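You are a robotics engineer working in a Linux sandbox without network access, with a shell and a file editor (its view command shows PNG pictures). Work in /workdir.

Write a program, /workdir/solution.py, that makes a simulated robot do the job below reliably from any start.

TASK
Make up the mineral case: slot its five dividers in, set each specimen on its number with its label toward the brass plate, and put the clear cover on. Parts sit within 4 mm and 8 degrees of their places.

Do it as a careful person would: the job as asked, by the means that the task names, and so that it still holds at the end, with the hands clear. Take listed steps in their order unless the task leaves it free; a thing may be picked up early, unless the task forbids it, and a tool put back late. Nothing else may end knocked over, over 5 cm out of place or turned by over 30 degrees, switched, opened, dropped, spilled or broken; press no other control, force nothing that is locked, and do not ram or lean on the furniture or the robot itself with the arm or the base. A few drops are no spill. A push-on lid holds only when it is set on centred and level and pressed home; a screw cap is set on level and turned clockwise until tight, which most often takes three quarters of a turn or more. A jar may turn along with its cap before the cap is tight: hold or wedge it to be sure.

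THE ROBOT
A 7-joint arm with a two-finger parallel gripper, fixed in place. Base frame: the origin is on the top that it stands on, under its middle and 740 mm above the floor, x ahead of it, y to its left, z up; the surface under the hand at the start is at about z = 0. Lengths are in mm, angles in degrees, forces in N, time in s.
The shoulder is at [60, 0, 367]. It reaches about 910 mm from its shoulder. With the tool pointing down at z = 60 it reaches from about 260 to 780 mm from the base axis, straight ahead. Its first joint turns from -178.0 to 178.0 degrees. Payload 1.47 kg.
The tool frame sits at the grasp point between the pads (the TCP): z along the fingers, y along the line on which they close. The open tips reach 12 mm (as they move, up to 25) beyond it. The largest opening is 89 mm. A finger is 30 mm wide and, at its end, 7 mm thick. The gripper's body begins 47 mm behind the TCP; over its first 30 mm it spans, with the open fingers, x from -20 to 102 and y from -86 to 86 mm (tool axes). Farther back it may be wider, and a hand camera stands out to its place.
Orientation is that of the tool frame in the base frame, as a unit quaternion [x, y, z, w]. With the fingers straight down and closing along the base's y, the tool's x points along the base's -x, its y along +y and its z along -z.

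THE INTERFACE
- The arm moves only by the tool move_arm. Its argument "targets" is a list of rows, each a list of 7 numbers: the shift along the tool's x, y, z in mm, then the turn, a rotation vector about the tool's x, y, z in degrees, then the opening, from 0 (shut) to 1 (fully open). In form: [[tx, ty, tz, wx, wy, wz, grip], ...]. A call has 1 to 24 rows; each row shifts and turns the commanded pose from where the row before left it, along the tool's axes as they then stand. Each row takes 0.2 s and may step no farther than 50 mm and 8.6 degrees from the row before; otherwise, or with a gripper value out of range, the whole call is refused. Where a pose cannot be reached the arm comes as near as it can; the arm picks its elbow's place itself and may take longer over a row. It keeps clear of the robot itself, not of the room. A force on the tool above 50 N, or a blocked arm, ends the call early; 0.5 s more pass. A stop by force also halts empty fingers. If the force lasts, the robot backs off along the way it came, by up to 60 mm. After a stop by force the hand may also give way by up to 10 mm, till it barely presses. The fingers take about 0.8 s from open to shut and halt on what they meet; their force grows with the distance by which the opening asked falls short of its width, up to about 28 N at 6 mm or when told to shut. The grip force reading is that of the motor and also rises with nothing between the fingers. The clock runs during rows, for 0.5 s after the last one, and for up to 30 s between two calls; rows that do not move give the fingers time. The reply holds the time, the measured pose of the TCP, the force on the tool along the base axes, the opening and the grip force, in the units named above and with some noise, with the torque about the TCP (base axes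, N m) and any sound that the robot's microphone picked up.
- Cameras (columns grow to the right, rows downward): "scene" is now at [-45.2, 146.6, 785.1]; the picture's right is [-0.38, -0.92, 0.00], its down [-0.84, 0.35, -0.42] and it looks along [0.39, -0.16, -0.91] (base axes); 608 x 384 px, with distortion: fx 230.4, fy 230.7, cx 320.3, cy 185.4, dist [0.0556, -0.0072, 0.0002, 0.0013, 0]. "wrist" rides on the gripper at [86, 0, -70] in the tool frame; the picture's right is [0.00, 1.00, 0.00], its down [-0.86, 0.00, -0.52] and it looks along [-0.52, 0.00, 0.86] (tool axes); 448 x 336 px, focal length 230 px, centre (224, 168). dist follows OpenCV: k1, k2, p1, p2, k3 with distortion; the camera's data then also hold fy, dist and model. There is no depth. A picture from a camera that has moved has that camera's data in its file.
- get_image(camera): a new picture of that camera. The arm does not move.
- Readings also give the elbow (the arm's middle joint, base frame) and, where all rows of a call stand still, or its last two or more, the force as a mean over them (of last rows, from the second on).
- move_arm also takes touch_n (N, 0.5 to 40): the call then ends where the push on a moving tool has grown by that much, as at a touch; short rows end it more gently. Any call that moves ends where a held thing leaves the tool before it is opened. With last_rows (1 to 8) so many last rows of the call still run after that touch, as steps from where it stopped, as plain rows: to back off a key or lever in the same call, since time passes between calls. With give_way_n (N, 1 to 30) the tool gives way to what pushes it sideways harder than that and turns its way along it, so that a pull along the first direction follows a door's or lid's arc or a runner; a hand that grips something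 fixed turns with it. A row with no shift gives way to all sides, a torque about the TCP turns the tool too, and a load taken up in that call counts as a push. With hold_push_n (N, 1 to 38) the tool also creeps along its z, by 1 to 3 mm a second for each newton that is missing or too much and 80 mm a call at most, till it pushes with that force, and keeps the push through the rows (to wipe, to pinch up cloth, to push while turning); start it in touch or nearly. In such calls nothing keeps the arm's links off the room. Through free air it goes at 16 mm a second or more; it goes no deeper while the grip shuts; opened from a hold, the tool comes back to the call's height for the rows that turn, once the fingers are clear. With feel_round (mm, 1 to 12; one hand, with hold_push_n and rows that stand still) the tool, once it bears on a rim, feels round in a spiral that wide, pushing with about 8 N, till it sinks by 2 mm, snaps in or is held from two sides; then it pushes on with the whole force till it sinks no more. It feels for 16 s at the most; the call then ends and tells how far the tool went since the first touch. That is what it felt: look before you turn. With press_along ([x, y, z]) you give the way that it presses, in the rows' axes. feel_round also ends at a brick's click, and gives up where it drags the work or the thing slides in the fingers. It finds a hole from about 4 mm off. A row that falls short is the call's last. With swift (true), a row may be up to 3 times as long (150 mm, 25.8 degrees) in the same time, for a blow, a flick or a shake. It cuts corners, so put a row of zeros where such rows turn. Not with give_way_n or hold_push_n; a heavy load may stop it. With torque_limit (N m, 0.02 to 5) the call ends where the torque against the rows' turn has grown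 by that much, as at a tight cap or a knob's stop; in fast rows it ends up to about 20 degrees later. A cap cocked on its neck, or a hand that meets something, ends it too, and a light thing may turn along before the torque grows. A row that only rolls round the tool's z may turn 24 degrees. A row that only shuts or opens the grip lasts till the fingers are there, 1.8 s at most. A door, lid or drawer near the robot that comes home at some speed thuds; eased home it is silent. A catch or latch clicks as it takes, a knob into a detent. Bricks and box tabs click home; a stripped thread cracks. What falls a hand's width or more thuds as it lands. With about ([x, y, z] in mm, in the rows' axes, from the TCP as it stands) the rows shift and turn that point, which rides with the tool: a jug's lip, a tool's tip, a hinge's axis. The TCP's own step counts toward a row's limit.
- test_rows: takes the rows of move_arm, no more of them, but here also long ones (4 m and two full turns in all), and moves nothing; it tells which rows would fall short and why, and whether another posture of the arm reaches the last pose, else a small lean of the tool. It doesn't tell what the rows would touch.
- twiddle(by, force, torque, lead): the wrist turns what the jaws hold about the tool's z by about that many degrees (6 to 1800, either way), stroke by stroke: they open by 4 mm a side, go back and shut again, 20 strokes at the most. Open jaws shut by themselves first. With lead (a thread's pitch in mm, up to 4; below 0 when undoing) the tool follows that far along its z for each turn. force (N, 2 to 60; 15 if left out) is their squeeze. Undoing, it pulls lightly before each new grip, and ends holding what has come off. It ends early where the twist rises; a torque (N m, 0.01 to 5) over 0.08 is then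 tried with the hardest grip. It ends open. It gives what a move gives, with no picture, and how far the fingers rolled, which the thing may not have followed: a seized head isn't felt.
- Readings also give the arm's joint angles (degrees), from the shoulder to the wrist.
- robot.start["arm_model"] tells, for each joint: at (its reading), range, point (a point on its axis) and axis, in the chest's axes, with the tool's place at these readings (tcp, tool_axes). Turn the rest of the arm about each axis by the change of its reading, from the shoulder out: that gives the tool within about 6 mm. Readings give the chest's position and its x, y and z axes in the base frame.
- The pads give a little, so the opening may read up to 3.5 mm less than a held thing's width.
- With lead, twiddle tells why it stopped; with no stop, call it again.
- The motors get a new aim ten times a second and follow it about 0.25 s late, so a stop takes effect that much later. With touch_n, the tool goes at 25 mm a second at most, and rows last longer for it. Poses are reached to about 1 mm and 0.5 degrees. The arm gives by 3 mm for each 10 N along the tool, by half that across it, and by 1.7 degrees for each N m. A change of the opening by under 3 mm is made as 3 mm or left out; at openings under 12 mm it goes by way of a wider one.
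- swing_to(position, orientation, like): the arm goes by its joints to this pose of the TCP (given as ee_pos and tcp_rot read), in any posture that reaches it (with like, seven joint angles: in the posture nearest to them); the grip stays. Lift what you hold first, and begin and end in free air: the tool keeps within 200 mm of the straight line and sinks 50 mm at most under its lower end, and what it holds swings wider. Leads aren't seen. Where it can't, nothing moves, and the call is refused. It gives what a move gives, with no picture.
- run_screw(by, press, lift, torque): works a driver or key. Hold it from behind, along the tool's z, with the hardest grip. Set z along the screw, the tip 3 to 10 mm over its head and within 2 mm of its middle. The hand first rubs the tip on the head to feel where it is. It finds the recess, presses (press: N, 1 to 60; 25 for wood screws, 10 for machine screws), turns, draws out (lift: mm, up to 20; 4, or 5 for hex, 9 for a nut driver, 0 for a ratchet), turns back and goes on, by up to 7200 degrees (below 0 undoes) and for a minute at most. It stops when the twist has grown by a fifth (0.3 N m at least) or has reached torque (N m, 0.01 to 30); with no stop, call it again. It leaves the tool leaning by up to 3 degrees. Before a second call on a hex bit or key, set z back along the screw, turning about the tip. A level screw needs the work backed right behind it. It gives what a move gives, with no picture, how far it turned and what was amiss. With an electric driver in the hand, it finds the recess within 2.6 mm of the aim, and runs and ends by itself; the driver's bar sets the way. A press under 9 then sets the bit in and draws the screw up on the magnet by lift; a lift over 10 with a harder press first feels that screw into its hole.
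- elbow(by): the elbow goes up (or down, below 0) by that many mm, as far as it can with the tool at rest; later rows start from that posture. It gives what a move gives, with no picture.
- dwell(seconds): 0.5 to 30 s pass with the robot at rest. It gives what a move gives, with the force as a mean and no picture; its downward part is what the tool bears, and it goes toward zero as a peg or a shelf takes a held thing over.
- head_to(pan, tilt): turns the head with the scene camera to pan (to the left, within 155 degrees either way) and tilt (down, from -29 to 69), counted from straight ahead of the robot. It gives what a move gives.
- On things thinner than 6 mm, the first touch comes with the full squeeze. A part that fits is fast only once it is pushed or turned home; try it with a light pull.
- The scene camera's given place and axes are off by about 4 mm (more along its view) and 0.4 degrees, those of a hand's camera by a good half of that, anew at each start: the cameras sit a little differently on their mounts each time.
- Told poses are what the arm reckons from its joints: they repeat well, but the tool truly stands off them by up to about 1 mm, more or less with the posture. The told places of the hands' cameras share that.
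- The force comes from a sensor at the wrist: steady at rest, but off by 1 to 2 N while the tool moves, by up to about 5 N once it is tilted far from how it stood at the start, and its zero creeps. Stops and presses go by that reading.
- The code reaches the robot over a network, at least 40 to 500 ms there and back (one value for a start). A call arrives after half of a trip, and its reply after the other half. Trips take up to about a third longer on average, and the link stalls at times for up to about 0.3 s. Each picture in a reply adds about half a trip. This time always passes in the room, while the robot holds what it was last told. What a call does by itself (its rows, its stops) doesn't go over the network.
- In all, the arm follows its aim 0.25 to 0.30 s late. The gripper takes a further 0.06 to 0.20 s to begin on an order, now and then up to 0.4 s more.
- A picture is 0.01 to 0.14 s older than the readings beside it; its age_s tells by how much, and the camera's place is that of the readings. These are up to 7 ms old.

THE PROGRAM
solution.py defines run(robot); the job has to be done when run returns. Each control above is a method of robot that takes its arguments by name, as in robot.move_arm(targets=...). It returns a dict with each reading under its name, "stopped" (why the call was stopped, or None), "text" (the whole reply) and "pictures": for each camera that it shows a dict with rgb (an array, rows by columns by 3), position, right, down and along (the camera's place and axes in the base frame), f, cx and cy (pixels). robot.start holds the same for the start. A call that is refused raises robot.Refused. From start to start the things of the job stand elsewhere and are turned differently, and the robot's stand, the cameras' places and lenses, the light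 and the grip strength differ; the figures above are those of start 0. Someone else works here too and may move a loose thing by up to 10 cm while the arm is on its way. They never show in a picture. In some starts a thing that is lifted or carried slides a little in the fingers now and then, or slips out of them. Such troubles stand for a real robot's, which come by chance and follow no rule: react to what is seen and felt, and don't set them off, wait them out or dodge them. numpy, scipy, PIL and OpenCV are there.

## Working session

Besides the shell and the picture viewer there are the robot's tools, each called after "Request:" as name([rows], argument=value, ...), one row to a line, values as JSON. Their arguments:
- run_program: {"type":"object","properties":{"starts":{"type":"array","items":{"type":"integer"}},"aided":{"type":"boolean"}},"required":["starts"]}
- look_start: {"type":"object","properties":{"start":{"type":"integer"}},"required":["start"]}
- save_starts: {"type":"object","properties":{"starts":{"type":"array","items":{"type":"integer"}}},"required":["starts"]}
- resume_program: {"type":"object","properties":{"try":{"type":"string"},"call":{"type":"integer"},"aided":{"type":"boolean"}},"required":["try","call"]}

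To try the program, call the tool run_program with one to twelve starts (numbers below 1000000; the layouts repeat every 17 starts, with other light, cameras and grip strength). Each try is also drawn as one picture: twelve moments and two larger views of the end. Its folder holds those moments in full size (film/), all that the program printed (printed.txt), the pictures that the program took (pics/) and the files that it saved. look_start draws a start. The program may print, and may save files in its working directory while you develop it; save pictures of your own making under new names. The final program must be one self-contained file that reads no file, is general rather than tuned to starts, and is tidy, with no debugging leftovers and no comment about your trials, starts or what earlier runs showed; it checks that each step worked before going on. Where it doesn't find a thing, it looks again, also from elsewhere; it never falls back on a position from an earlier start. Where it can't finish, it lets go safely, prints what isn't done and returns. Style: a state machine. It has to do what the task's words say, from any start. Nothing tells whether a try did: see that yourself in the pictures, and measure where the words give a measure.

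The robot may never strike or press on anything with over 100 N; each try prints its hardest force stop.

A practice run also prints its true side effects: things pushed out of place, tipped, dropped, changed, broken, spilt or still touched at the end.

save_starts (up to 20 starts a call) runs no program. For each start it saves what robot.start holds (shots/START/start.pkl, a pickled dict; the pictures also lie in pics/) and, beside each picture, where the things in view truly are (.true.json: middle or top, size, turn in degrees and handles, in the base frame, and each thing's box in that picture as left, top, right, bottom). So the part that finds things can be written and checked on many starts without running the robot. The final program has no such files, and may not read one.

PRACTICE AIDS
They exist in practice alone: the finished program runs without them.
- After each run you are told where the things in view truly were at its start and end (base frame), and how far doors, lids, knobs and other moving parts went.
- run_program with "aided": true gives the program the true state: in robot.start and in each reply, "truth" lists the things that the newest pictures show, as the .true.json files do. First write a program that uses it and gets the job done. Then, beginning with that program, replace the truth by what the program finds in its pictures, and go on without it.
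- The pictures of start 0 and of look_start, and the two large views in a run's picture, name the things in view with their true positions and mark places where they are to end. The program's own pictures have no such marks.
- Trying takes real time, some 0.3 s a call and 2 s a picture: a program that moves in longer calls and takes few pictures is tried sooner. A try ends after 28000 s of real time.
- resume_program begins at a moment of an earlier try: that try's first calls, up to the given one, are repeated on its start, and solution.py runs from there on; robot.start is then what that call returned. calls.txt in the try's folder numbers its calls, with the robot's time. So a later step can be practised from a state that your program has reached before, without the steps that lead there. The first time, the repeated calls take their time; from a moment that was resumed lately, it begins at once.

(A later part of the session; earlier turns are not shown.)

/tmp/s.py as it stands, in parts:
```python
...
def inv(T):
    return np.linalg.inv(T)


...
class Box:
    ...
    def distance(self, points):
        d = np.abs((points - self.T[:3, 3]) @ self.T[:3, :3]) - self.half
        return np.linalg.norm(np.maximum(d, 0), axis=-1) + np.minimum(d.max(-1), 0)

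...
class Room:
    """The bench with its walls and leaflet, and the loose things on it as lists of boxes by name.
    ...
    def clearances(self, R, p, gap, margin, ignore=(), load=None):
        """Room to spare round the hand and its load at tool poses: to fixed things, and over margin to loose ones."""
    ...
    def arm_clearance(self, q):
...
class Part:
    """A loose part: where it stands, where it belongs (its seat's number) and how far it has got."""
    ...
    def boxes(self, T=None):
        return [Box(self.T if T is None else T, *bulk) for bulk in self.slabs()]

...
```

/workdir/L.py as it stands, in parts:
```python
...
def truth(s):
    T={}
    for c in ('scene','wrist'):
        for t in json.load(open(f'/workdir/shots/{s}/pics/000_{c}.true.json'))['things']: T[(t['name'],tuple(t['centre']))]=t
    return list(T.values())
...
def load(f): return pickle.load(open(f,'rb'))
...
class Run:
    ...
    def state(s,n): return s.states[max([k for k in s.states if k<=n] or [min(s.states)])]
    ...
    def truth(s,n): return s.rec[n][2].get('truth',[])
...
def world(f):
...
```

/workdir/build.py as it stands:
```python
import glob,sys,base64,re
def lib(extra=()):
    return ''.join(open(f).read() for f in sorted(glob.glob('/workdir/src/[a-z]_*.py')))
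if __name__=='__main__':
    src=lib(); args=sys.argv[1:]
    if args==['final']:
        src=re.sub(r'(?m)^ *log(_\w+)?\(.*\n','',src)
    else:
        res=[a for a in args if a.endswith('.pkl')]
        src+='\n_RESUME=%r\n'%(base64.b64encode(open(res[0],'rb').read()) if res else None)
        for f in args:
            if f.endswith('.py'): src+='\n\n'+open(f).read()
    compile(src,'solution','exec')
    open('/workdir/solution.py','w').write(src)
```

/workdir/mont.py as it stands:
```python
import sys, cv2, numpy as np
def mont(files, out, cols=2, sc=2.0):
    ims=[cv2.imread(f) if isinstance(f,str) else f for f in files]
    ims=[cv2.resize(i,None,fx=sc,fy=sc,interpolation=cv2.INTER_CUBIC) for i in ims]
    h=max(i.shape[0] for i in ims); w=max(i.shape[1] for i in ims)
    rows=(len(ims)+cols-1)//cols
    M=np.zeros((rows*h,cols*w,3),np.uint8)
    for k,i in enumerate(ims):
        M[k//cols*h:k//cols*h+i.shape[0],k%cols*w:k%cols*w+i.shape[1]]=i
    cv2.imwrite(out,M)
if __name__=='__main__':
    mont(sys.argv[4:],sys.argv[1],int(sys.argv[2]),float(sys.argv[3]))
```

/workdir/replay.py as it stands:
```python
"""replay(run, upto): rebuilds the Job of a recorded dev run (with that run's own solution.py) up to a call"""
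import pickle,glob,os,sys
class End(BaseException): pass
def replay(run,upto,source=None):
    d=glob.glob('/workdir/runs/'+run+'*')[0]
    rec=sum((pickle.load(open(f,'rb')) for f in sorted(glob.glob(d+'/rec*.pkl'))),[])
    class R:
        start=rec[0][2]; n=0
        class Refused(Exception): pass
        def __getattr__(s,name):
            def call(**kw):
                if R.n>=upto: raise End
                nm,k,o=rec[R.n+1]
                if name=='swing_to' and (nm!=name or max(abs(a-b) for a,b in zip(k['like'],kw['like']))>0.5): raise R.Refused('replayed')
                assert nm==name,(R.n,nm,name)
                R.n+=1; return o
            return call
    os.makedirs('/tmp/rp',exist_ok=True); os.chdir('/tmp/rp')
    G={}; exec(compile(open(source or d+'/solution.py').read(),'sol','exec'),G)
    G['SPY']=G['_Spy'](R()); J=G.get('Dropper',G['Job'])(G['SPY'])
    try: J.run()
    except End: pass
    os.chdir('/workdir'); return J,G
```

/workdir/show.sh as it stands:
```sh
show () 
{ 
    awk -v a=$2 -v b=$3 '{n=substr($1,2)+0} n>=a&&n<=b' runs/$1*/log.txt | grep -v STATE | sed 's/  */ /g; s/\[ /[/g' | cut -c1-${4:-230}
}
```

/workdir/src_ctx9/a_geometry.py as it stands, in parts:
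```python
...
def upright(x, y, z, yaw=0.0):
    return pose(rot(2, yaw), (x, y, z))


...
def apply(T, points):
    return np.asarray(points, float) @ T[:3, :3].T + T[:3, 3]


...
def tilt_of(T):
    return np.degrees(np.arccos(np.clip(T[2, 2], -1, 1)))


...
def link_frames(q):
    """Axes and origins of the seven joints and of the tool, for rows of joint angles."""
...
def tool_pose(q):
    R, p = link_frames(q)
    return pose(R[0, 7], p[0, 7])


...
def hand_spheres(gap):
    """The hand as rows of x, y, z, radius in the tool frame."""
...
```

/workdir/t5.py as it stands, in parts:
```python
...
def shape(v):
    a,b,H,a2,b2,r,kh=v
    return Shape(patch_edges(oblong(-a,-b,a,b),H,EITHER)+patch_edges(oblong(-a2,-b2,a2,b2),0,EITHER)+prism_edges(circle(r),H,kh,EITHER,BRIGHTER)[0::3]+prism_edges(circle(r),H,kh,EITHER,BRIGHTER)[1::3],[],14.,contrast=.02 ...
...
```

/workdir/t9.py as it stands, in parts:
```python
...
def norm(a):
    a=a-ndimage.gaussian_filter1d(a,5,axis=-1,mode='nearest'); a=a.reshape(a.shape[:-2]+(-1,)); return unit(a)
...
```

```bash
cd /workdir && . ./show.sh; show 045_start5 131 216 170 | grep -E "stray|RIGHT|reached|closed|SETB|tipped|stood"; sed -n '181,185p' runs/045_start5/trace.txt | cut -c1-230; show 045_start5 493 510 170 | grep -E "stray|seat"; show 045_start5 700 711 150 | uniq | head -24;  grep -nE "^70[0-9] |^71[0-3] |REFUSED" runs/045_start5/trace.txt | awk -F: '$1>700' | head -16 | cut -c1-250
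```

```text
[131] SETBACK stopped in row 6: the held thing left the tool; the commanded pose is now the measured one [432.2 33.3 80.2]
[148] NOTE stray a short divider 1.24 (array([438.8, 28.4, 6.2]), 109, array([0.4, 0.2, -0.7, -0. , 108.9, 110. ]))
[148] plan a short divider RIGHT (np.float64(-0.0), 0) 0 18.00 108.91 14.36
[152] reached [0.3 -0.3 2.6] [0.3 0.1 0.6] stopped in row 18: the force on the tool changed by as much as was asked; the commanded pose now lies on the row's line, as far
[153] closed 17.60 18.00 [0.3 0.3 1. ]
[158] stood -1.97 [0.5 -0.2 0.7] 17.60
[177] NOTE stray a short divider 1.28 (array([291.9, 369.2, 0.9]), 91, array([-0.1, 0.2, -0.3, -0.1, 91. , 90. ]))
[177] plan a short divider RIGHT (np.float64(-0.0), 0) 0 18.00 90.00 7.90
[181] reached [0.7 0.4 2.4] [0.4 0.1 0.4] stopped in row 18: the force on the tool changed by as much as was asked; the commanded pose now lies on the row's line, as far 
[182] closed 18.00 18.00 [0.2 -0.4 1.1]
[184] SETBACK the arm was blocked (hand on something outside); the commanded pose is now the measured one [217.8 282. 68.1]
[188] stood -1.07 [0.5 0.2 0.1] 18.00
[209] NOTE stray a short divider 1.30 (array([250.9, 380. , 0.5]), 91, array([-0.6, 0.2, -0.7, -0.1, 91.1, 90. ]))
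[209] plan a short divider RIGHT (np.float64(-0.0), 0) 0 18.00 90.00 7.50
[213] reached [-0.1 1.1 2.4] [0.5 0.4 0.3] stopped in row 18: the force on the tool changed by as much as was asked; the commanded pose now lies on the row's line, as far
[214] closed 0.00 18.00 [0.3 0.4 0.5]
[214] SETBACK the fingers have not shut on it [245.5 371. 24.2]
181 move_arm 298.0 [301.7, 369.8, 24.4] q [54, 33, 2, 132, 1, 15, -35] F [0.4, 0.1, 0.4] [-0.04, 0.05, 0.0] gap 32.4 0.6 stopped in row 18: the force on the tool changed by as much as was asked; the commanded po 
182 move_arm 299.2 [301.7, 369.7, 24.7] q [54, 33, 2, 132, 1, 14, -35] F [0.2, -0.4, 1.1] [-0.01, 0.01, 0.0] gap 18.0 27.7  
183 move_arm 301.3 [300.9, 368.9, 84.2] q [55, 23, 2, 134, 0, 23, -34] F [0.3, 0.3, 0.1] [-0.05, 0.05, 0.01] gap 18.0 27.8  
184 swing_to 304.5 [217.8, 282.0, 68.1] q [82, 31, -10, 127, -13, 59, 75] F [0.6, -0.2, 0.3] [0.02, 0.05, -0.03] gap 18.0 27.8 the arm was blocked (hand on something outside); the commanded pose is now the measured on 
185 move_arm 305.3 [217.0, 281.3, 82.2] q [82, 29, -10, 128, -14, 61, 75] F [0.4, 0.4, 0.0] [-0.04, 0.05, -0.04] gap 18.0 27.6  
[504] seat specimen 3 (calcite) 4 0.18 34 [1. -4.2 -0.5 0. 0. -2.9] perched 0.35 {None} err [134.9 24. 1.3 52. 0. 109. ]
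[504] NOTE stray specimen 3 (calcite) 0.61 (array([324.4, -121.9, 43.9]), 105, array([127.5, 35.1, 18.4, 142.1, 105.3, 109. ]))
[704] overview 250 [-18.9 -136.9 11.3] ['specimen']
[704] no route [156.2 -11.5 16.7 149.4 -4.7 55.1 -24.5] [-120. -27.3 0.1 171.9 0.1 45.5 0. ]
[704] no route [156.2 -11.5 16.7 149.4 -4.7 55.1 -24.5] [-115.2 -28.3 2.2 172.5 -1.7 45.5 -12. ]
[704] no route [156.2 -11.5 16.7 149.4 -4.7 55.1 -24.5] [-129.9 -28.3 4.2 172.5 6.1 45.6 9. ]
[704] no route [156.2 -11.5 16.7 149.4 -4.7 55.1 -24.5] [32.1 101.6 -99.4 175.2 71.7 99.9 -105. ]
[704] no route [156.2 -11.5 16.7 149.4 -4.7 55.1 -24.5] [-104.8 -21.9 4.6 158.8 -4.2 57.2 -18. ]
[704] no route [156.2 -11.5 16.7 149.4 -4.7 55.1 -24.5] [-112.9 -18.7 2.8 156.1 -2.1 57.4 -9. ]
[704] no route [156.2 -11.5 16.7 149.4 -4.7 55.1 -24.5] [-120. -17.7 0.1 155.1 0. 57.5 0. ]
[704] no route [156.2 -11.5 16.7 149.4 -4.7 55.1 -24.5] [-63.2 -6.4 11.6 157.4 -18.9 60.8 -18. ]
[704] no route [156.2 -11.5 16.7 149.4 -4.7 55.1 -24.5] [-91. 12.7 -3.1 132.9 -7.9 68.8 -9. ]
[706] overview 250 [-83.4 198.7 11.3] ['specimen']
[707] refused [150.3 14.2 49.6 136.3 -8.8 69.8 10. ] [137.5 5.1 39.2 145.4 -29.9 61.8 -21. ] 2
[707] refused [150.3 14.2 49.6 136.3 -8.8 69.8 10. ] [143.9 9.6 44.4 140.8 -19.3 65.8 -5.5] 1
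[707] refused [150.3 14.2 49.6 136.3 -8.8 69.8 10. ] [147.1 11.9 47. 138.6 -14.1 67.8 2.2] 0
[708] refused [139.6 6.6 46.3 140.1 -15.7 69.7 -7.7] [137.5 5.1 39.2 145.4 -29.9 61.8 -21. ] 2
[709] refused [136.6 6. 44.7 142.6 -22.8 66. -14.5] [137.5 5.1 39.2 145.4 -29.9 61.8 -21. ] 1
[710] refused [135.2 5.6 43.8 144. -26.5 63.9 -17.7] [137.5 5.1 39.2 145.4 -29.9 61.8 -21. ] 0
[710] no route [135.2 5.6 43.8 144. -26.5 63.9 -17.7] [37.9 -3.2 30.8 153.8 32.2 58.5 24. ]
[710] overview 250 [140.3 101.1 11.3] ['specimen']
[710] no route [135.2 5.6 43.8 144. -26.5 63.9 -17.7] [80.6 -41.1 -34.9 176.1 -28.9 54. 15. ]
[710] no route [135.2 5.6 43.8 144. -26.5 63.9 -17.7] [74.4 -42.1 -37.2 176.2 -28.5 53.9 27. ]
[710] no route [135.2 5.6 43.8 144. -26.5 63.9 -17.7] [73.3 -49.1 -47.7 176.8 -36.7 58. 45. ]
[710] no route [135.2 5.6 43.8 144. -26.5 63.9 -17.7] [56.5 -24.4 -0.4 160.5 -1.3 58.8 -3. ]
[710] no route [135.2 5.6 43.8 144. -26.5 63.9 -17.7] [42.1 -24.5 3.3 160.7 3.1 58.8 3. ]
702:   REFUSED swing_to it found no way there; nothing moved
706:700 swing_to 1143.9 [316.9, 46.6, 323.6] q [46, -46, -21, 152, -27, 77, -64] F [1.0, -0.3, 0.5] [0.06, 0.17, -0.02] gap 88.8 0.1  
707:701 swing_to 1147.2 [29.1, -73.3, 478.6] q [174, -74, 6, 135, 15, 129, 40] F [1.1, -0.3, 0.7] [0.07, 0.2, 0.0] gap 88.8 0.1  
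708:702 swing_to 1149.3 [-41.1, -11.6, 450.7] q [163, -62, 12, 137, 4, 118, -28] F [1.2, -0.1, 0.6] [0.03, 0.21, 0.03] gap 88.8 0.1  
709:703 swing_to 1151.3 [-232.4, 60.9, 203.8] q [156, -12, 17, 149, -5, 55, -24] F [1.1, -0.3, 0.8] [0.04, 0.2, 0.04] gap 88.8 0.0  
710:704 get_image taken
711:705 swing_to 1175.9 [-170.5, -191.6, 158.0] q [162, 20, 52, 133, -6, 68, 22] F [1.2, -0.2, 0.8] [0.03, 0.23, 0.08] gap 88.8 0.1  
712:706 get_image taken
713:707 swing_to 1178.6 [-200.2, -97.2, 162.7] q [150, 14, 50, 136, -9, 70, 10] F [1.1, -0.6, 0.6] [0.09, 0.21, 0.11] gap 88.8 0.0  
714:   REFUSED swing_to it found no way there; nothing moved
715:   REFUSED swing_to it found no way there; nothing moved
716:   REFUSED swing_to it found no way there; nothing moved
717:708 swing_to 1179.9 [-208.8, 12.4, 173.8] q [140, 7, 46, 140, -16, 70, -8] F [1.0, -0.1, 0.6] [0.03, 0.19, 0.07] gap 88.8 0.1  
718:   REFUSED swing_to it found no way there; nothing moved
719:709 swing_to 1180.9 [-209.6, 55.3, 165.3] q [137, 6, 45, 143, -23, 66, -14] F [1.5, -0.3, 0.7] [0.04, 0.25, 0.12] gap 88.8 0.1  
720:   REFUSED swing_to it found no way there; nothing moved
```

```bash
cd /workdir && sed -n 110,230p src/b_room.py
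```

```text
        loose = (self.things_distance(points, ignore) - spheres[:, 3]).min(1)
        if load is not None:
            points = np.einsum('nij,mj->nmi', R, load) + p[:, None]
            nearest = np.minimum(stand_distance(points), self.fixed_distance(points)).min(1)
            fixed = np.minimum(fixed, nearest - min(margin, 3))
            loose = np.minimum(loose, self.things_distance(points, ignore).min(1))
        return fixed, loose - margin

    def hand_clearance(self, R, p, gap, margin, ignore=(), load=None):
        return np.minimum(*self.clearances(R, p, gap, margin, ignore, load))

    def clearance_at(self, T, gap, margin, ignore=(), load=None):
        return self.hand_clearance(T[None, :3, :3], T[None, :3, 3], gap, margin, ignore, load)[0]

    def arm_clearance(self, q):
        R, p = link_frames(q)
        link = ARM_SPHERES[:, 0].astype(int)
        points = np.einsum('nmij,mj->nmi', R[:, link], ARM_SPHERES[:, 1:4]) + p[:, link]
        spare = np.minimum(self.fixed_distance(points) - ROOM_MARGIN, points[..., 2] - self.table - 72)
        spare = np.minimum(spare, pole_distance(points) - OWN_MARGIN)
        near = points[:, ARM_NEAR_HAND:]
        spare[:, ARM_NEAR_HAND:] = np.minimum(spare[:, ARM_NEAR_HAND:], stand_distance(near) - OWN_MARGIN)
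        spare = (spare - ARM_SPHERES[:, 4]).min(1)
        for wrist, housing, least in WRIST_TO_SHOULDER:
            across = p[:, 4] + R[:, 4] @ wrist - p[:, 1] - R[:, 1] @ housing
            spare = np.minimum(spare, np.linalg.norm(across, axis=1) - least)
        return spare

    def hidden(self, eye, points):
        return PLATE.hides(eye, points) | COLUMN.hides(eye, points) | self.leaflet.hides(eye, points)

    def posture(self, poses, near=None):
        """The easiest posture for the first pose from which the others are reached too: (cost, angles) or None."""
        q = postures(poses[0])
        if not len(q):
            return None
        cost = strain(q) + (0 if near is None else np.abs(q - near).sum(1) / 250)
        best = np.argsort(cost)[:90]
        q, cost = q[best], cost[best]
        spare = self.arm_clearance(q)
        q, cost, spare = q[spare > 0], cost[spare > 0], spare[spare > 0]
        if not len(q):
            return None
        now = q
        for T in poses[1:]:
            now, reached = follow(now, T)
            reached &= ((now > LIMITS[:, 0] + 2) & (now < LIMITS[:, 1] - 2)).all(1)
            spare = np.minimum(spare, np.where(reached, self.arm_clearance(now), -1))
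            cost = np.maximum(cost, strain(now))
        cost = np.where(spare > 0, cost + np.maximum(0, 20 - spare) / 8, np.inf)
        best = np.argmin(cost)
        return (cost[best], q[best]) if np.isfinite(cost[best]) else None

    def leg_is_clear(self, a, b, gap, load, ups):
        """Whether the straight way in the joints between two postures is free and keeps a load upright.

        ups are the directions in the tool's axes that point up before and after the whole way. Only near the
        two ends may the arm be as close to things as it is there.
        """
        q = np.linspace(a, b, int(np.abs(b - a).max() / 2.0) + 3)
        R, p = (frames[:, 7] for frames in link_frames(q))
        if load is not None and cdist(R[:, 2], ups).min(1).max() > max(0.21, 0.8 * cdist(ups, ups).max()):
            return False
        travel = np.r_[0, np.cumsum(np.linalg.norm(np.diff(p, axis=0), axis=1))]

        def enough(spare, wanted):
            leaving = min(spare[0], wanted) - 1.5 + travel / 8
            arriving = min(spare[-1], wanted) - 1.5 + (travel[-1] - travel) / 8
            return (spare >= np.minimum(np.minimum(leaving, arriving), wanted)).all()

        return enough(self.arm_clearance(q), 10) and all(map(enough, self.clearances(R, p, gap, 8, load=load), (11, 6)))

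    def waypoints(self, start, goal, gap, load, spread, rng):
        """Free postures scattered by about spread millimetres along the way from start to goal."""
        A, B = tool_pose(start), tool_pose(goal)
        for share in np.clip(np.linspace(-0.3, 1.3, 28), 0, 1):
            q = start + share * (goal - start)
            q[1:6] += rng.random() * min(1, spread / 200) * (EASY_POSTURE - q[1:6])
            T = tool_pose(q)
            up = T[:3, :3] @ (A[2, :3] + share * (B[2, :3] - A[2, :3]))
            T[:3, :3] = Rotation.align_vectors([UP], [up])[0].as_matrix() @ T[:3, :3]
            place = T[:3, 3] + rng.random() * (A[:3, 3] + share * (B[:3, 3] - A[:3, 3]) - T[:3, 3])
            to_middle = apply(self.bench, (0, -40, 0))[:2] - place[:2]
            outward = unit(place[:2] - SHOULDER[:2]) * max(0, 340 - np.linalg.norm(place[:2] - SHOULDER[:2]))
            pull = rng.random() * np.clip(outward + 0.5 * rng.random() * to_middle, -2 * spread, 2 * spread)
            T[:3, 3] = place + np.r_[pull + rng.normal(0, spread / 4, 2), rng.random() * spread]
            q, reached = follow(q + rng.normal(0, spread / 12, 7), T)
            if (reached[0] and (q > LIMITS[:, 0] + 3).all() and (q < LIMITS[:, 1] - 3).all()
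                    and self.arm_clearance(q)[0] > 0 and self.clearance_at(T, gap, 8, load=load) > 6):
                yield q[0]

    def route(self, start, goal, gap, load=None, variant=0, spreads=(30, 60, 120, 200, 300, 300)):
        """Postures to pass on the way from start to goal, the goal included; None if no way is found."""
        A, B = tool_pose(start), tool_pose(goal)
        if self.clearance_at(B, gap, 0, load=load) < 0:
            return None
        rng, ups = np.random.default_rng(variant), np.array([A[2, :3], B[2, :3]])
        nodes, clear = [start, goal], {(0, 1): False} if variant else {}
        for spread in (0, *spreads):
            nodes += self.waypoints(start, goal, gap, load, spread, rng) if spread else []
            height = link_frames(nodes)[1][:, 7, 2] * (0.02 if load is None else 0.15)
            costs = 25 + cdist(nodes, nodes) + height + height[:, None]
            for (i, j), free in clear.items():
                costs[i, j] = costs[j, i] = costs[i, j] * free
            for _ in range(250):
                way, following = [0], dijkstra(costs, indices=1, return_predecessors=True)[1]
                if following[0] < 0:
                    break
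                while way[-1] != 1:
                    i, j = sorted((way[-1], following[way[-1]]))
                    if (i, j) not in clear:
                        clear[i, j] = self.leg_is_clear(nodes[i], nodes[j], gap, load, ups)
                    if not clear[i, j]:
                        costs[i, j] = costs[j, i] = 0
                        break
                    way.append(following[way[-1]])
                else:
                    return [nodes[k] for k in way[1:]]
        return None
```

```bash
cd /workdir && cat > t72.py <<'EOF'
import replay as rp, numpy as np, pickle,glob,re
J,G=rp.replay('045_start5',183); globals().update({k:v for k,v in G.items() if k!='__name__'})
rec=sum((pickle.load(open(f,'rb')) for f in sorted(glob.glob('runs/045_start5/rec*.pkl'))[:2]),[])
a=np.array(rec[183][2]['joint angles']); b=np.array(rec[184][1]['like']); c=np.array(rec[184][2]['joint angles']); print(a,b,c,(c-a)/(b-a)*100,rec[184][1]['position'],rec[184][2]['text'][:300])
R=J.room
for s in np.r_[np.linspace(0,1,11),-1]:
    q=a+s*(b-a) if s>=0 else c; T=tool_pose(q); print(round(s,1),T[:3,3],round(tilt_of(T)),np.round(R.clearances(T[None,:3,:3],T[None,:3,3],18,0,load=J.scene.load),1).ravel(),R.arm_clearance(q))
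T=tool_pose(c); sp=hand_spheres(18); P=apply(T,sp[:,:3])
print(sorted([(round(float(min((b.distance(P)-sp[:,3]).min() for b in bs)),1),str(n),bs[0].T[:2,3].round()) for n,bs in R.things.items()])[:3], (P[:,2]-sp[:,3]).min()-R.table)
print([(t['name'],t['centre'],t['yaw']) for t in G['SPY'].seen if 'cover' in t['name']][:1],[p.T[:3,3] for p in J.scene.parts if p.kind=='cover'])
q1=[]
for f in glob.glob('runs/03[3-7]*/trace.txt')+glob.glob('runs/04[45]*/trace.txt'):
    for l in open(f):
        m=re.match(r'\d+ (\w+) .*? q \[(-?\d+), (-?\d+)',l)
        if m: q1.append((m[1]=='move_arm',int(m[2]),int(m[3])))
q1=np.array(q1); print([np.histogram(q1[q1[:,0]==k,1],[-180,-150,-120,100,110,120,130,140,150,180])[0] for k in (1,0)])
EOF
timeout 550 python3 t72.py | grep -v ^Setback; grep -n "def bulges" -A12 src/a_geometry.py; grep -n "def strain" -A10 src/a_geometry.py; grep -n "^LIMITS" -A2 src/a_geometry.py; grep -n "def hand_spheres" -B1 -A28 src/a_geometry.py
```

```text
148:def bulges(a, b):
149-    """Whether the tool strays far from the straight line while the joints go straight between two postures."""
150-    p = link_frames(np.linspace(a, b, 25))[1][:, 7]
151-    astray = np.linalg.norm(p - np.linspace(p[0], p[-1], len(p)), axis=1).max()
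152-    return astray > 150 or p[:, 2].min() < min(p[0, 2], p[-1, 2]) - 35
153-
154-
155-def postures(T, step=3.0):
156-    """All postures that reach a tool pose, sampled over the last joint's angle."""
157-    q7 = np.arange(-171, 171.1, step)
158-    R6 = T[:3, :3] @ FLANGE_TO_TOOL @ rot(2, -q7)
159-    reach = T[:3, 3] - R6 @ (LINKS[5] + LINKS[6]) - SHOULDER
160-    upper, fore = LINKS[1] + LINKS[2], LINKS[3]
199:def strain(q):
200-    """How awkward postures are: near a joint's end, stretched out, or with the elbow off to a side."""
201-    room = np.minimum(q - LIMITS[:, 0], LIMITS[:, 1] - q)
202-    cost = (np.maximum(0, 14 - room) ** 2).sum(1) / 40 + np.maximum(0, 55 - q[:, 3]) ** 2 / 150
203-    cost += np.maximum(0, q[:, 3] - 162) / 8 + np.maximum(0, -q[:, 5] - 10) / 10
204-    return cost + (q[:, 2] / 60) ** 2 + (q[:, 4] / 70) ** 2 + np.maximum(0, -q[:, 1] - 25) / 10
205-
206-
207-def tip_reach(gap):
208-    """How far the fingertips stand beyond the TCP at an opening."""
209-    return float(np.interp(gap, (0, 18, 30, 45, 67, 89), (24.2, 25, 24.8, 23.4, 19.2, 12)))
123:LIMITS = np.array([[-175, 175], [-116, 118], [-175, 175], [-3, 181], [-175, 175], [-95, 178], [-175, 175]], float)
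124-EASY_POSTURE = np.array([10, 0, 125, 0, 45])      # of the second to the sixth joint
125-FLANGE_TO_TOOL = np.diag([-1.0, -1, 1])
212-@lru_cache(None)
213:def hand_spheres(gap):
214-    """The hand as rows of x, y, z, radius in the tool frame."""
215-    half, tip = gap / 2, tip_reach(gap)
216-    finger = [(x, half + y, tip - 2, 2) for x in np.linspace(-13, 13, 7) for y in (2, 5)]
217-    finger += [(x, half + 3.5, tip - 8.5, 3.5) for x in (-11.5, -4, 4, 11.5)]
218-    finger += [(x, half + 7, tip - back, 7) for x in (-8, 8) for back in (19, 31, 43)]
219-    finger += [(0, half + 9, tip - 54, 14), (0, min(half + 40, 72), tip - 68, 12), (0, 26, -74, 30), (0, 20, -110, 36)]
220-    finger = np.array(finger, float)
221-    rest = [(0, 0, -155, 40), (-38, 0, -106, 24), (97, 0, -84, 24), (60, 0, -110, 14)]
222-    return np.vstack([finger, finger * (1, -1, 1, 1), rest])
223-
224-
225-# Rows of link, x, y, z, radius; those from ARM_NEAR_HAND on can meet the robot's own column.
226-ARM_SPHERES = np.array([
227-    (1, 0, 0, 130, 58), (1, 0, 0, 220, 58), (3, 0, 35, 0, 60), (3, 0, -35, 0, 60), (3, -65, 0, 80, 58),
228-    (3, -77, 0, 165, 52), (4, 0, 35, -90, 46), (4, 0, -35, -90, 46), (5, 0, 40, 0, 45), (5, 0, -40, 0, 45),
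229-    (5, 0, 0, 0, 45), (5, -76, 0, 0, 46), (5, -76, 0, 50, 44)], float)
230-ARM_NEAR_HAND = 5
231-# A point of the wrist (link 4), a point of the shoulder's housing (link 1) and how far apart they must stay.
232-WRIST_TO_SHOULDER = (((-16, -4, -22), (14, 90, -21), 126), ((-9, -26, 16), (31, -20, -61), 117))Traceback (most recent call last):
  File "/workdir/t72.py", line 2, in <module>
    J,G=rp.replay('045_start5',183); globals().update({k:v for k,v in G.items() if k!='__name__'})
        ~~~~~~~~~^^^^^^^^^^^^^^^^^^
  File "/workdir/replay.py", line 21, in replay
    try: J.run()
         ~~~~~^^
  File "sol", line 2294, in run
  File "sol", line 2673, in pick_up
  File "sol", line 1803, in open_to
  File "sol", line 2779, in call
  File "/workdir/replay.py", line 15, in call
    assert nm==name,(R.n,nm,name)
           ^^^^^^^^
AssertionError: (178, 'swing_to', 'move_arm')
```

```bash
cd /workdir; ls runs/045_start5/state* | head -5; cat L.py | head -40
```

```text
runs/045_start5/state0065.pkl
runs/045_start5/state0084.pkl
runs/045_start5/state0103.pkl
runs/045_start5/state0122.pkl
runs/045_start5/state0148.pkl
import build, pickle, json, glob, sys, time
exec(compile(build.lib(),'lib','exec'))
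from mont import mont
np.set_printoptions(precision=2,suppress=True,linewidth=200)
def show(colour): return np.clip(np.exp(colour)-6,0,255).astype(np.uint8)[::-1,:,::-1].copy()
def truth(s):
    T={}
    for c in ('scene','wrist'):
        for t in json.load(open(f'/workdir/shots/{s}/pics/000_{c}.true.json'))['things']: T[(t['name'],tuple(t['centre']))]=t
    return list(T.values())
def runs(): return sorted(glob.glob('/workdir/runs/*/pics.pkl'))[3:] if 0 else [f for f in sorted(glob.glob('/workdir/runs/*/pics.pkl')) if int(f.split('/')[-2][:3])>=9]
def load(f): return pickle.load(open(f,'rb'))
def name(f): return f.split('start')[1].split('/')[0]
def draw(P,shape,T,fit=None,size=80,px=320,centre=None):
    c=P.project(apply(T,shape.middle.mean(0) if centre is None else centre)[None])[0]; k=px/size
    A=np.array([[k,0,px/2-k*c[0]],[0,k,px/2-k*c[1]]]); im=cv2.warpAffine(np.uint8(255*(P.rgb[:,:,::-1]/255)**.75),A,(px,px),flags=cv2.INTER_CUBIC)
    idx=fit.pieces if fit is not None and fit.count else edge_evidence(shape,T,P,T,np.zeros(6),())[0]
    ag=dict(zip(fit.pieces,fit.agree)) if fit is not None and fit.count else {}
    for i in idx:
        a,b=P.project(apply(T,[shape.middle[i]-.35*shape.half[i],shape.middle[i]+.35*shape.half[i]]))@A[:,:2].T+A[:,2]
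        cv2.line(im,np.int32(a*16),np.int32(b*16),(0,255,0) if ag.get(i,1)>.4 else (0,0,255),1,cv2.LINE_AA,4)
    return im
def text(im,s,row=0): cv2.putText(im,s,(2,12+14*row),0,.45,(0,255,255)); return im
def cal(): return pickle.load(open('/workdir/cal.pkl','rb'))
import re
class Run:
    def __init__(s,d):
        s.d=d=glob.glob('/workdir/runs/'+d+'*')[0]; s.rec=sum((load(f) for f in sorted(glob.glob(d+'/rec*.pkl'))),[]); s.log=open(d+'/log.txt').read()
        s.states={int(f[-8:-4]):load(f) for f in sorted(glob.glob(d+'/state*.pkl'))}
        s.st=s.states[min(s.states)] if s.states else None
        s.mount=s.st['mount'] if s.st else np.eye(4)
    def state(s,n): return s.states[max([k for k in s.states if k<=n] or [min(s.states)])]
    def reading(s,n):
        while 'ee_pos' not in s.rec[n][2]: n-=1
        return s.rec[n][2]
    def tool(s,n): r=s.reading(n); return pose(Rotation.from_quat(r['tcp_rot']).as_matrix(),r['ee_pos'])
    def pic(s,n): return Picture(s.rec[n][2]['pictures']['wrist'],s.mount,s.reading(n)['finger_gap'])
    def pics(s): return [n for n,r in enumerate(s.rec) if r[0]=='get_image']
    def calls(s,word): return [int(m) for m in re.findall(r'(?m)^\[(\d+)\] +'+word,s.log)]
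    def truth(s,n): return s.rec[n][2].get('truth',[])
```

```bash
cd /workdir && sed -n 41,70p L.py | cut -c1-250; cat > t72.py <<'EOF'
from L import *
r=Run('045_start5'); rec=r.rec; st=r.state(183)
a=np.array(rec[183][2]['joint angles']); b=np.array(rec[184][1]['like']); c=np.array(rec[184][2]['joint angles']); print(a,b,c,(c-a)/(b-a)*100,rec[184][1]['position'])
parts=[]
for k,n,T,s in st['parts']: p=Part(k,T); p.number=n; parts.append(p)
sp=hand_spheres(18)
for s in np.r_[np.linspace(0,1,11),-1]:
    q=a+s*(b-a) if s>=0 else c; T=tool_pose(q); P=apply(T,sp[:,:3])
    print(round(s,1),T[:3,3],round(tilt_of(T)),min([(round(float(min((b.distance(P)-sp[:,3]).min() for b in p.boxes())),1),str(p),p.T[:2,3].round().tolist()) for p in parts if p.kind!='short']), round((P[:,2]-sp[:,3]).min()-st['bench'][2,3]),np.argmin(P[:,2]-sp[:,3]))
print([(t['name'],t['centre'],t['yaw']) for n in range(184) for t in r.truth(n) if 'cover' in t['name']][-1:])
print([(t['name'],t['centre'],t['yaw']) for n in range(185,240) for t in r.truth(n) if 'cover' in t['name']][-1:])
q1=[]
for f in glob.glob('runs/03[3-7]*/trace.txt')+glob.glob('runs/04[45]*/trace.txt'):
    for l in open(f):
        m=re.match(r'\d+ (\w+) .*? q \[(-?\d+), (-?\d+)',l)
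        if m: q1.append((m[1]=='move_arm',int(m[2]),int(m[3])))
q1=np.array(q1); print([np.histogram(q1[q1[:,0]==k,1],[-180,-150,-120,100,110,120,130,140,150,180])[0] for k in (1,0)])
EOF
timeout 550 python3 t72.py
```

```text
def log(*a): pass
def world(f):
    d=load(f); S=Scene.__new__(Scene); S.room=room=Room(d['bench']); room.slack=0; room.leaflet.__dict__=d['leaflet']; S.scale=d['scale']; room.reset_snags(); S.parts=[]
    fix=lambda T:upright(*T[:3,3],yaw_of(T))
    S.case=fix(d['case']); S.place_case(S.case)
    for k,n,T,seated in d['parts']:
        p=Part(k,fix(T)); p.number=n; p.seated=seated; S.parts.append(p); S.place(p,p.T)
    for p,f in zip(S.parts,d.get("fallen",[])):
        if f: p.fallen=True; S.place(p,[T for k,n,T,_ in d["parts"]][S.parts.index(p)])
    return S,d["q"]
def crop(P,pt,mm,px=360):
    pt=np.array(pt,float); c=P.project(pt[None])[0]; size=mm*230/np.linalg.norm(P.eye-pt); k=px/size
    A=np.array([[k,0,px/2-k*c[0]],[0,k,px/2-k*c[1]]]); return cv2.warpAffine(np.uint8(255*(P.rgb[:,:,::-1]/255)**.85),A,(px,px),flags=cv2.INTER_CUBIC)
def err_case(*a): pass
def err(*a): pass
[ 54.8  22.7   1.8 134.5   0.2  23.1 -33.6] [ 51.87  53.14   2.71  96.39  31.68 131.3  108.  ] [ 81.7  31.1 -10.4 126.9 -13.4  58.7  75.3] [ -916.96    27.59 -1346.68    19.94   -43.21    32.9     76.91] [123.23493143482389, 301.6101320060084, 239.27225228342297]
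0.0 [300.41 369.05  84.24] 179 (102.6, 'specimen 4 (fluorite)', [381.0, 259.0]) 60 1
0.1 [282.59 348.14  68.96] 169 (92.2, 'specimen 4 (fluorite)', [381.0, 259.0]) 42 13
0.2 [260.03 329.28  61.24] 159 (82.5, 'specimen 4 (fluorite)', [381.0, 259.0]) 33 13
0.3 [234.35 313.44  61.33] 149 (92.7, 'specimen 4 (fluorite)', [381.0, 259.0]) 34 13
0.4 [207.4  301.3   69.21] 138 (80.1, 'specimen 4 (fluorite)', [381.0, 259.0]) 40 41
0.5 [181.16 293.17  84.53] 128 (67.2, 'specimen 4 (fluorite)', [381.0, 259.0]) 44 58
0.6 [157.59 289.01 106.64] 117 (72.2, 'specimen 4 (fluorite)', [381.0, 259.0]) 56 58
0.7 [138.54 288.49 134.55] 107 (97.3, 'specimen 4 (fluorite)', [381.0, 259.0]) 79 58
0.8 [125.66 290.99 167.01] 96 (130.3, 'specimen 4 (fluorite)', [381.0, 259.0]) 113 58
0.9 [120.25 295.67 202.49] 85 (164.0, 'specimen 4 (fluorite)', [381.0, 259.0]) 139 55
1.0 [123.23 301.61 239.27] 75 (189.0, 'specimen 4 (fluorite)', [381.0, 259.0]) 156 55
-1.0 [218.59 282.14  68.02] 141 (117.5, 'specimen 4 (fluorite)', [381.0, 259.0]) 40 29
[]
[]
[array([   0,   68, 9606,   19,    4,    1,   53,    0,    0]), array([   7,   49, 7513,   40,   14,   10,    7,    4,    6])]
```

```bash
cd /workdir && cat > t73.py <<'EOF'
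from L import *
S,_=world('runs/045_start5/state0177.pkl'); R=S.room
c=np.array([81.7,31.1,-10.4,126.9,-13.4,58.7,75.3]); T=tool_pose(c); print(R.clearances(T[None,:3,:3],T[None,:3,3],18,0),R.arm_clearance(c), apply(inv(R.bench),T[:3,3]))
rows=[]
for d in sorted(glob.glob('runs/03[6-9]*')+glob.glob('runs/04[0145]*')):
    last=None
    for f in sorted(glob.glob(d+'/rec*.pkl')):
        for i,(nm,k,o) in enumerate(load(f)):
            if nm=='swing_to': rows.append((d[5:],int(f[-8:-4])+i,last['joint angles'],k['like'],o['joint angles'],o['t']-last['t'],o['stopped'],o['text'].split('\n')[0][:100]))
            if 'ee_pos' in o: last=o
pickle.dump(rows,open('swings.pkl','wb'))
print(len(rows))
for r in rows:
    e=np.abs(np.subtract(r[3],r[4])).max()
    if e>4: print(r[0],r[1],np.round(r[2]),np.round(r[3]),np.round(r[4]),round(r[5],1),(r[6] or '')[:20]) if 'left' not in (r[6] or '') else 0
print({re.sub(r'[\d.]+','#',r[7]) for r in rows})
EOF
timeout 570 python3 t73.py | tail -40
```

```text
045_start5 668 [ 50.  24.   6. 127.  -2.   4.  -3.] [ 26.   2.   0. 155.  -5.  -2.   4.] [ 33.   2.  -6. 155.   2.  -2.  -1.] 2.5 
045_start5 691 [ 59.  25.   0. 113.  14.  45.  69.] [ 59.   0. -29. 139.  86.   4. -24.] [ 52.   0. -22. 139.  85.   4. -23.] 3.8 
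045_start5 701 [ 46. -46. -21. 152. -27.  77. -64.] [ 94. -87.  12. 130.   4. 145. -48.] [174. -74.   6. 135.  15. 129.  40.] 3.3 
045_start5 703 [163. -62.  12. 137.   4. 118. -28.] [161. -11.  12. 149.  -6.  55. -24.] [156. -12.  17. 149.  -5.  55. -24.] 2.0 
045_start5 707 [162.  20.  52. 133.  -6.  68.  22.] [154.  13.  46. 136.  -7.  70.   9.] [150.  14.  50. 136.  -9.  70.  10.] 2.7 
045_start5 708 [150.  14.  50. 136.  -9.  70.  10.] [147.   6.  39. 140. -15.  70.  -8.] [140.   7.  46. 140. -16.  70.  -8.] 1.3 
045_start7 8 [-36. -18.  -7. 128. -19.  89. 141.] [ -37.   -2.   36.  162.   23.   29. -147.] [ -22.   -2.   22.  162.   22.   28. -146.] 14.7 
045_start7 12 [ -29.  -14.    8.  169.   50.   40. -140.] [ 35.   8.  -4. 153. -35.  41. 156.] [ 29.   8.   1. 153. -36.  42. 156.] 6.7 
045_start7 82 [-33.  18.   2. 138.  17.  41.  22.] [ 11.  -2. -25. 168.  24.  31.  18.] [  2.  -2. -16. 168.  25.  31.  18.] 1.8 
045_start7 101 [ -6.  24.  -9. 130.  14.  37.  15.] [ 19.  -1. -18. 169.  24.  19.  33.] [ 14.  -2. -12. 170.  25.  19.  32.] 1.7 
045_start7 214 [ 31.  -4. -12. 155. -16.  41. -27.] [ 43.   1. -38. 149.   3.  45.   3.] [ 23.   1. -18. 149.   2.  45.   4.] 1.5 
045_start7 249 [ 1. 42.  4. 99. 26. 43. 70.] [-32.  -3.  11. 167.  19.  35.  15.] [-28.  -3.   6. 167.  19.  35.  15.] 2.3 
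045_start7 270 [  5.  68. -11.  51. -12.  60.  92.] [ 69.  -3. -51. 166. -35.  37. 165.] [ 58.  -3. -40. 167. -34.  37. 164.] 3.3 
045_start7 318 [ 17.  -2.  -5. 166.  -9.  26. -15.] [-111.    3.  -11.  167.   -8.   20.  -12.] [-97.   3. -25. 167.  -6.  20. -13.] 3.3 
045_start7 338 [-86.  12. -11. 151.   3.  26. -10.] [-85.   2.  -5. 160.   4.  25.   6.] [-80.   2. -10. 160.   4.  25.   6.] 1.2 
045_start7 348 [-81.   6. -16. 158. -30.  17. 112.] [-54.   1.  -9. 163. -17.   7.  29.] [-67.   0.   4. 163. -17.   7.  29.] 2.6 
045_start7 361 [ 13.  -5.  17. 154. -18.  40. -45.] [ 10.   6.   7. 139.  -5.  49.  -9.] [  6.   6.  10. 139.  -6.  49.  -8.] 1.7 
045_start7 367 [  7.   4.  12. 152. -29.  33. -45.] [   3.    4.    6.  152.    6.   28. -147.] [  -6.    4.   14.  152.    4.   28. -146.] 2.9 
045_start7 370 [  -6.    4.   14.  152.    4.   28. -146.] [ -6.   4.  18. 154.  -9.  26.  78.] [ -2.   4.  14. 154.  -8.  26.  78.] 5.2 
045_start7 383 [ 18.  16.  16. 136. -10.  29.  72.] [ 24.   9.  11. 135. -12.  34.  75.] [ 20.   9.  16. 136. -12.  34.  76.] 1.2 
045_start7 389 [ 18.   9.  17. 136.   2.  32. -57.] [ 32.   8.  16. 141. -32.  33. -75.] [ 27.   8.  20. 141. -33.  33. -75.] 1.6 
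045_start7 410 [ 31.  22.   2. 131.  15.  33.  49.] [ 18.   2. -15. 162.  -9.  24. -24.] [ 14.   2. -11. 162. -10.  24. -24.] 2.4 
045_start7 439 [ 70.  25. -15. 113.  -9.  64. 150.] [ 45.  -3.  -8. 155.  33.  21.  96.] [ 49.  -3. -13. 156.  32.  21.  97.] 2.0 
045_start7 453 [ -9.  27.  32. 135.   7.  16. 104.] [-39.  46.  54. 138.  -1.   8.  96.] [-38.  45.  54. 138.   3.   7.  93.] 1.4 
045_start7 469 [ 50.  33. -10.  99.  -3.  72. 162.] [ 62.  -2. -30. 157.  28.  13. 126.] [ 56.  -2. -24. 157.  27.  13. 126.] 2.2 
045_start7 493 [ 35.  20.  -0. 137.   1.  23.  33.] [  14.    3.    1.  164.    6.   14. -117.] [   8.    3.    7.  164.    5.   14. -116.] 3.9 
045_start7 556 [  21.   22.   11.  132.    0.   29. -119.] [  38.   16.   -5.  150.  -18.   -2. -159.] [  36.   16.   -5.  150.  -23.   -2. -155.] 1.6 
045_start7 583 [  2.   6.   4. 160.  -2.  16. 152.] [-32.  -6.  -2. 171. -13.  35.  -9.] [-28.  -6.  -6. 171. -14.  35.  -8.] 4.0 
045_start7 592 [-32. -12.  -4. 175. -14.  36. -10.] [  5.   5.  14. 156.  59.  19.  60.] [ -2.   6.  21. 156.  58.  19.  60.] 2.4 
045_start7 602 [ 57.  20.  -6. 130. -26.  69. 159.] [  8.   5.   3. 141.   4.  49.   9.] [ 13.   4.  -2. 142.   4.  49.   9.] 3.8 
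045_start7 606 [ -1.  -6.  -2. 156.  20.  41.  42.] [ 12.  -6.  11. 167. -10.  16.  63.] [  8.  -6.  16. 167.  -8.  16.  61.] 25.1 
045_start7 680 [ 27.  -6. -12. 155.   0.  26. -15.] [ 38.   6.  -8. 141. -18.  42. -45.] [ 34.   6.  -4. 141. -19.  43. -45.] 1.7 
045_start7 682 [ 34.   6.  -4. 141. -19.  43. -45.] [  34.   -4.  -19.  151.    3.   37. -138.] [  25.   -4.  -10.  151.    5.   37. -139.] 2.7 
045_start7 686 [ -25.   14.    2.  142.   50.   58. -153.] [   3.    6.    3.  148.    9.   28. -123.] [  -2.    6.    7.  149.    8.   27. -122.] 19.6 
045_start7 691 [ -21.   30.    8.  119.   19.   62. -156.] [  14.    1.  -13.  164.  -41.    0. -138.] [   9.    0.   -8.  164.  -42.    0. -137.] 2.2 
045_start7 746 [ 32.  -4. -12. 155. -16.  42. -27.] [ 46.   1. -41. 149.   2.  45.   3.] [ 23.   1. -18. 149.   2.  45.   3.] 1.5 
045_start7 756 [  6.  -7.  -8. 168.  11.  33.  18.] [  6.  -6.   6. 167.  -7.  34. -12.] [ 12.  -6.  -1. 167.  -9.  34. -11.] 1.5 
045_start7 759 [ 12.  -6.  -1. 167.  -9.  34. -11.] [-41.   5. -17. 152. -22.  23. 102.] [-37.   5. -21. 152. -21.  23. 101.] 3.1 
045_start7 815 [ -33.   22.    8.  132.   23.   67. -162.] [ 42.   1. -37. 149.   3.  45.   3.] [ 34.   1. -28. 149.   2.  45.   3.] 4.2 
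{'t: #'}
```

```bash
cd /workdir && cat > t74.py <<'EOF'
from L import *
rows=load('swings.pkl'); print(len(rows))
R=Room(upright(2000,0,-500)); R.fixed_distance=lambda p:np.full(p.shape[:-1],999.)
def own(q):
    T=tool_pose(q); return round(R.clearances(T[None,:3,:3],T[None,:3,3],88,0)[0][0]),round(R.arm_clearance(np.array(q))[0])
for r in rows:
    if 'left' in (r[6] or ''): continue
    p=link_frames(np.array([r[3],r[4]]))[1]; e=np.linalg.norm(p[0]-p[1],axis=1).max()
    if e>20 or np.abs(np.subtract(r[3],r[4]))[3:].max()>30: print(r[0],r[1],np.int32(r[2]),np.int32(r[3]),np.int32(r[4]),round(e),round(r[5],1),(r[6] or '')[:20],np.int32(p[0,7]),own(np.array(r[3])))
Q=np.array([r[3] for r in rows]); print(np.percentile(Q,[0,0.05,0.5,99.5,99.95,100],axis=0).round())
EOF
python3 t74.py; sed -n 118,198p src/a_geometry.py
```

```text
9323
038_start221 399 [  0  10  20 157 139 -21 -29] [-125   18   37  159  -11   -9  -30] [-128   19   46  159   13   -9  -50] 26 3.9  [ 142 -372   95] (160, 78)
040_start5 31 [  32   -8  -46  164   -1   45 -166] [  68  -26  -80  170  -48   52 -162] [  71  -30  -84  170  -52   55 -159] 22 1.8  [199 -18  96] (6, 41)
041_start12 268 [-115  -27   -9  160   28   47 -103] [-118  -62   14  172   39   72  -99] [-122  -63   18  171   43   75 -101] 24 3.8  [  99 -225  273] (79, 27)
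041_start12 762 [-101  -30   -8  136   15   89 -130] [-117  -52   13  121   35  121 -114] [-109  -51   10  122   33  118 -109] 32 4.6  [ 195 -158  537] (155, 111)
041_start12 815 [-95 -40  -2 161  -1  68   3] [-119  -59   33  154   27   91   -6] [-114  -57   30  154   25   89   -3] 23 1.6  [ 128 -189  312] (101, 107)
041_start12 1025 [ -69  -24    9  145   31   66 -112] [-115  -63    9  146   28  112 -127] [-108  -62    6  147   26  109 -122] 35 2.5  [ 147 -136  415] (47, 110)
041_start12 1028 [-108  -28   -5  134   15   91 -134] [-115  -43   16  148   31   90 -130] [-109  -42   12  148   29   87 -127] 23 3.9  [ 138 -230  350] (98, 102)
041_start2 421 [  62   66 -134  166   34   86 -116] [   0  105 -136  172   53  117 -132] [   2  102 -137  173   52  114 -129] 24 2.1  [  14 -157  245] (17, 30)
041_start2 506 [  79   77 -102  154   64   88  -65] [  69  105 -101  169   72  111  -63] [  70  101 -101  170   71  108  -61] 21 1.4  [ 176 -129  160] (38, 37)
041_start2 509 [ 105   63 -108  144   57   79  -54] [  89   41  -61  127   39   75 -103] [  87   37  -58  127   36   73 -100] 22 2.8  [325 179 116] (126, 54)
041_start4 717 [ -53   49 -131  159   36   73  -16] [-131   73 -119  126   53  111  -27] [-128   68 -118  126   50  106  -24] 31 2.3  [-227  183  333] (34, 12)
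044_start15 443 [101 -25  -8 105  -9 110 132] [ 97 -37 -12 105 -17 121 117] [ 91 -37 -10 105 -15 120 114] 21 3.7  [171 177 574] (162, 97)
044_start15 444 [ 91 -37 -10 105 -15 120 114] [126 -36   9  69   7 150 115] [120 -37  10  69   7 150 109] 22 1.6  [-17  -2 709] (47, 88)
044_start15 449 [126 -71  36 142  37 103  77] [  96 -103   30  145   35  130   78] [121 -88  32 149  31 115 100] 146 1.5  [-100  -49  369] (37, 124)
044_start15 451 [132 -66   8 126  10 122  55] [ 78 -75   2 134  -7 117  57] [ 74 -75   2 134  -6 117  53] 21 2.5  [102  66 497] (60, 96)
045_start5 184 [ 54  22   1 134   0  23 -33] [ 51  53   2  96  31 131 108] [ 81  31 -10 126 -13  58  75] 197 3.2 the arm was blocked  [123 301 239] (107, 130)
045_start5 701 [ 46 -45 -21 152 -26  77 -64] [ 94 -87  11 130   3 144 -47] [174 -73   6 134  15 128  39] 376 3.3  [ 29 -73 478] (34, 126)
[[-162. -103. -138.   41. -166.  -41. -170.]
 [-158.  -69. -128.   46. -144.  -35. -166.]
 [-129.  -36.  -73.   56.  -70.  -14. -162.]
 [ 112.   70.   54.  174.   77.  134.  162.]
 [ 149.  101.   81.  177.  153.  155.  168.]
 [ 167.  106.   87.  178.  161.  157.  170.]]
# ---------------------------------------------------------------- the arm

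SHOULDER = np.array([60.0, 0, 367])
JOINT_AXES = (2, 1, 2, 1, 2, 1, 2)
LINKS = np.array([[0, 0, 0], [0, 0, 293], [52.5, 0, 0], [-77.5, 0, 342.5], [0, 0, 0], [-76, 0, 97], [0, 0, 149.8]])
LIMITS = np.array([[-175, 175], [-116, 118], [-175, 175], [-3, 181], [-175, 175], [-95, 178], [-175, 175]], float)
EASY_POSTURE = np.array([10, 0, 125, 0, 45])      # of the second to the sixth joint
FLANGE_TO_TOOL = np.diag([-1.0, -1, 1])
FULL_OPENING = 89.0
CAMERA_IN_TOOL = pose(np.array([[0, -0.8565, -0.5162], [1, 0, 0], [0, -0.5162, 0.8565]]), (86, 0, -70))


def link_frames(q):
    """Axes and origins of the seven joints and of the tool, for rows of joint angles."""
    q = np.atleast_2d(q)
    R, p = np.tile(np.eye(3), (len(q), 1, 1)), np.tile(SHOULDER, (len(q), 1))
    axes, origins = [], []
    for k in range(7):
        R = R @ rot(JOINT_AXES[k], q[:, k])
        axes.append(R)
        origins.append(p)
        p = p + R @ LINKS[k]
    return np.stack(axes + [R @ FLANGE_TO_TOOL], 1), np.stack(origins + [p], 1)


def tool_pose(q):
    R, p = link_frames(q)
    return pose(R[0, 7], p[0, 7])


def bulges(a, b):
    """Whether the tool strays far from the straight line while the joints go straight between two postures."""
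    p = link_frames(np.linspace(a, b, 25))[1][:, 7]
    astray = np.linalg.norm(p - np.linspace(p[0], p[-1], len(p)), axis=1).max()
    return astray > 150 or p[:, 2].min() < min(p[0, 2], p[-1, 2]) - 35


def postures(T, step=3.0):
    """All postures that reach a tool pose, sampled over the last joint's angle."""
    q7 = np.arange(-171, 171.1, step)
    R6 = T[:3, :3] @ FLANGE_TO_TOOL @ rot(2, -q7)
    reach = T[:3, 3] - R6 @ (LINKS[5] + LINKS[6]) - SHOULDER
    upper, fore = LINKS[1] + LINKS[2], LINKS[3]
    bend = ((reach ** 2).sum(1) - upper @ upper - fore @ fore) / (2 * np.linalg.norm(upper) * np.linalg.norm(fore))
    q4 = np.degrees(np.arccos(np.clip(bend, -1, 1)) + np.arctan2(upper[0], upper[2]) - np.arctan2(fore[0], fore[2]))
    reach4 = rot(1, -q4) @ upper + fore
    reach6 = np.einsum('nji,nj->ni', R6, reach)
    sin5 = -reach6[:, 1] / reach4[:, 0]
    ok = (np.abs(bend) < 1) & (np.abs(sin5) < 1)
    q7, R6, q4, reach4, reach6, sin5 = (v[ok] for v in (q7, R6, q4, reach4, reach6, sin5))
    found = []
    for q5 in (np.degrees(np.arcsin(sin5)), wrap(180 - np.degrees(np.arcsin(sin5)))):
        q6 = wrap(np.degrees(np.arctan2(reach4[:, 0] * np.cos(np.radians(q5)), reach4[:, 2])
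                             - np.arctan2(reach6[:, 0], reach6[:, 2])))
        R3 = R6 @ rot(1, -q6) @ rot(2, -q5) @ rot(1, -q4)
        q1 = np.degrees(np.arctan2(R3[:, 1, 2], R3[:, 0, 2]))
        q2 = np.degrees(np.arccos(np.clip(R3[:, 2, 2], -1, 1)))
        q3 = np.degrees(np.arctan2(R3[:, 2, 1], -R3[:, 2, 0]))
        found.append(np.stack([q1, q2, q3, q4, q5, q6, q7], 1))
        found.append(np.stack([wrap(q1 + 180), -q2, wrap(q3 + 180), q4, q5, q6, q7], 1))
    q = np.concatenate(found)
    return q[((q > LIMITS[:, 0] + 3) & (q < LIMITS[:, 1] - 3)).all(1)]


def follow(q, T):
    """The postures nearest to the rows of q that reach T, and which of them do."""
    q = np.array(np.atleast_2d(q), float)
    for _ in range(12):
        R, p = link_frames(q)
        turn = Rotation.from_matrix(T[:3, :3] @ R[:, 7].transpose(0, 2, 1)).as_rotvec()
        error = np.hstack([(T[:3, 3] - p[:, 7]) / 300, turn])
        size = np.linalg.norm(error, axis=1, keepdims=True)
        if size.max() < 2e-4:
            break
        axes = np.stack([R[:, k, :, JOINT_AXES[k]] for k in range(7)], 1)
        J = np.concatenate([np.cross(axes, p[:, 7:] - p[:, :7]) / 300, axes], 2)
        error *= np.minimum(1, 0.25 / (size + 1e-9))
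        q += np.degrees(J @ np.linalg.solve(J.transpose(0, 2, 1) @ J + 1e-3 * np.eye(6), error[..., None]))[..., 0]
    return q, size[:, 0] < 2e-3
```

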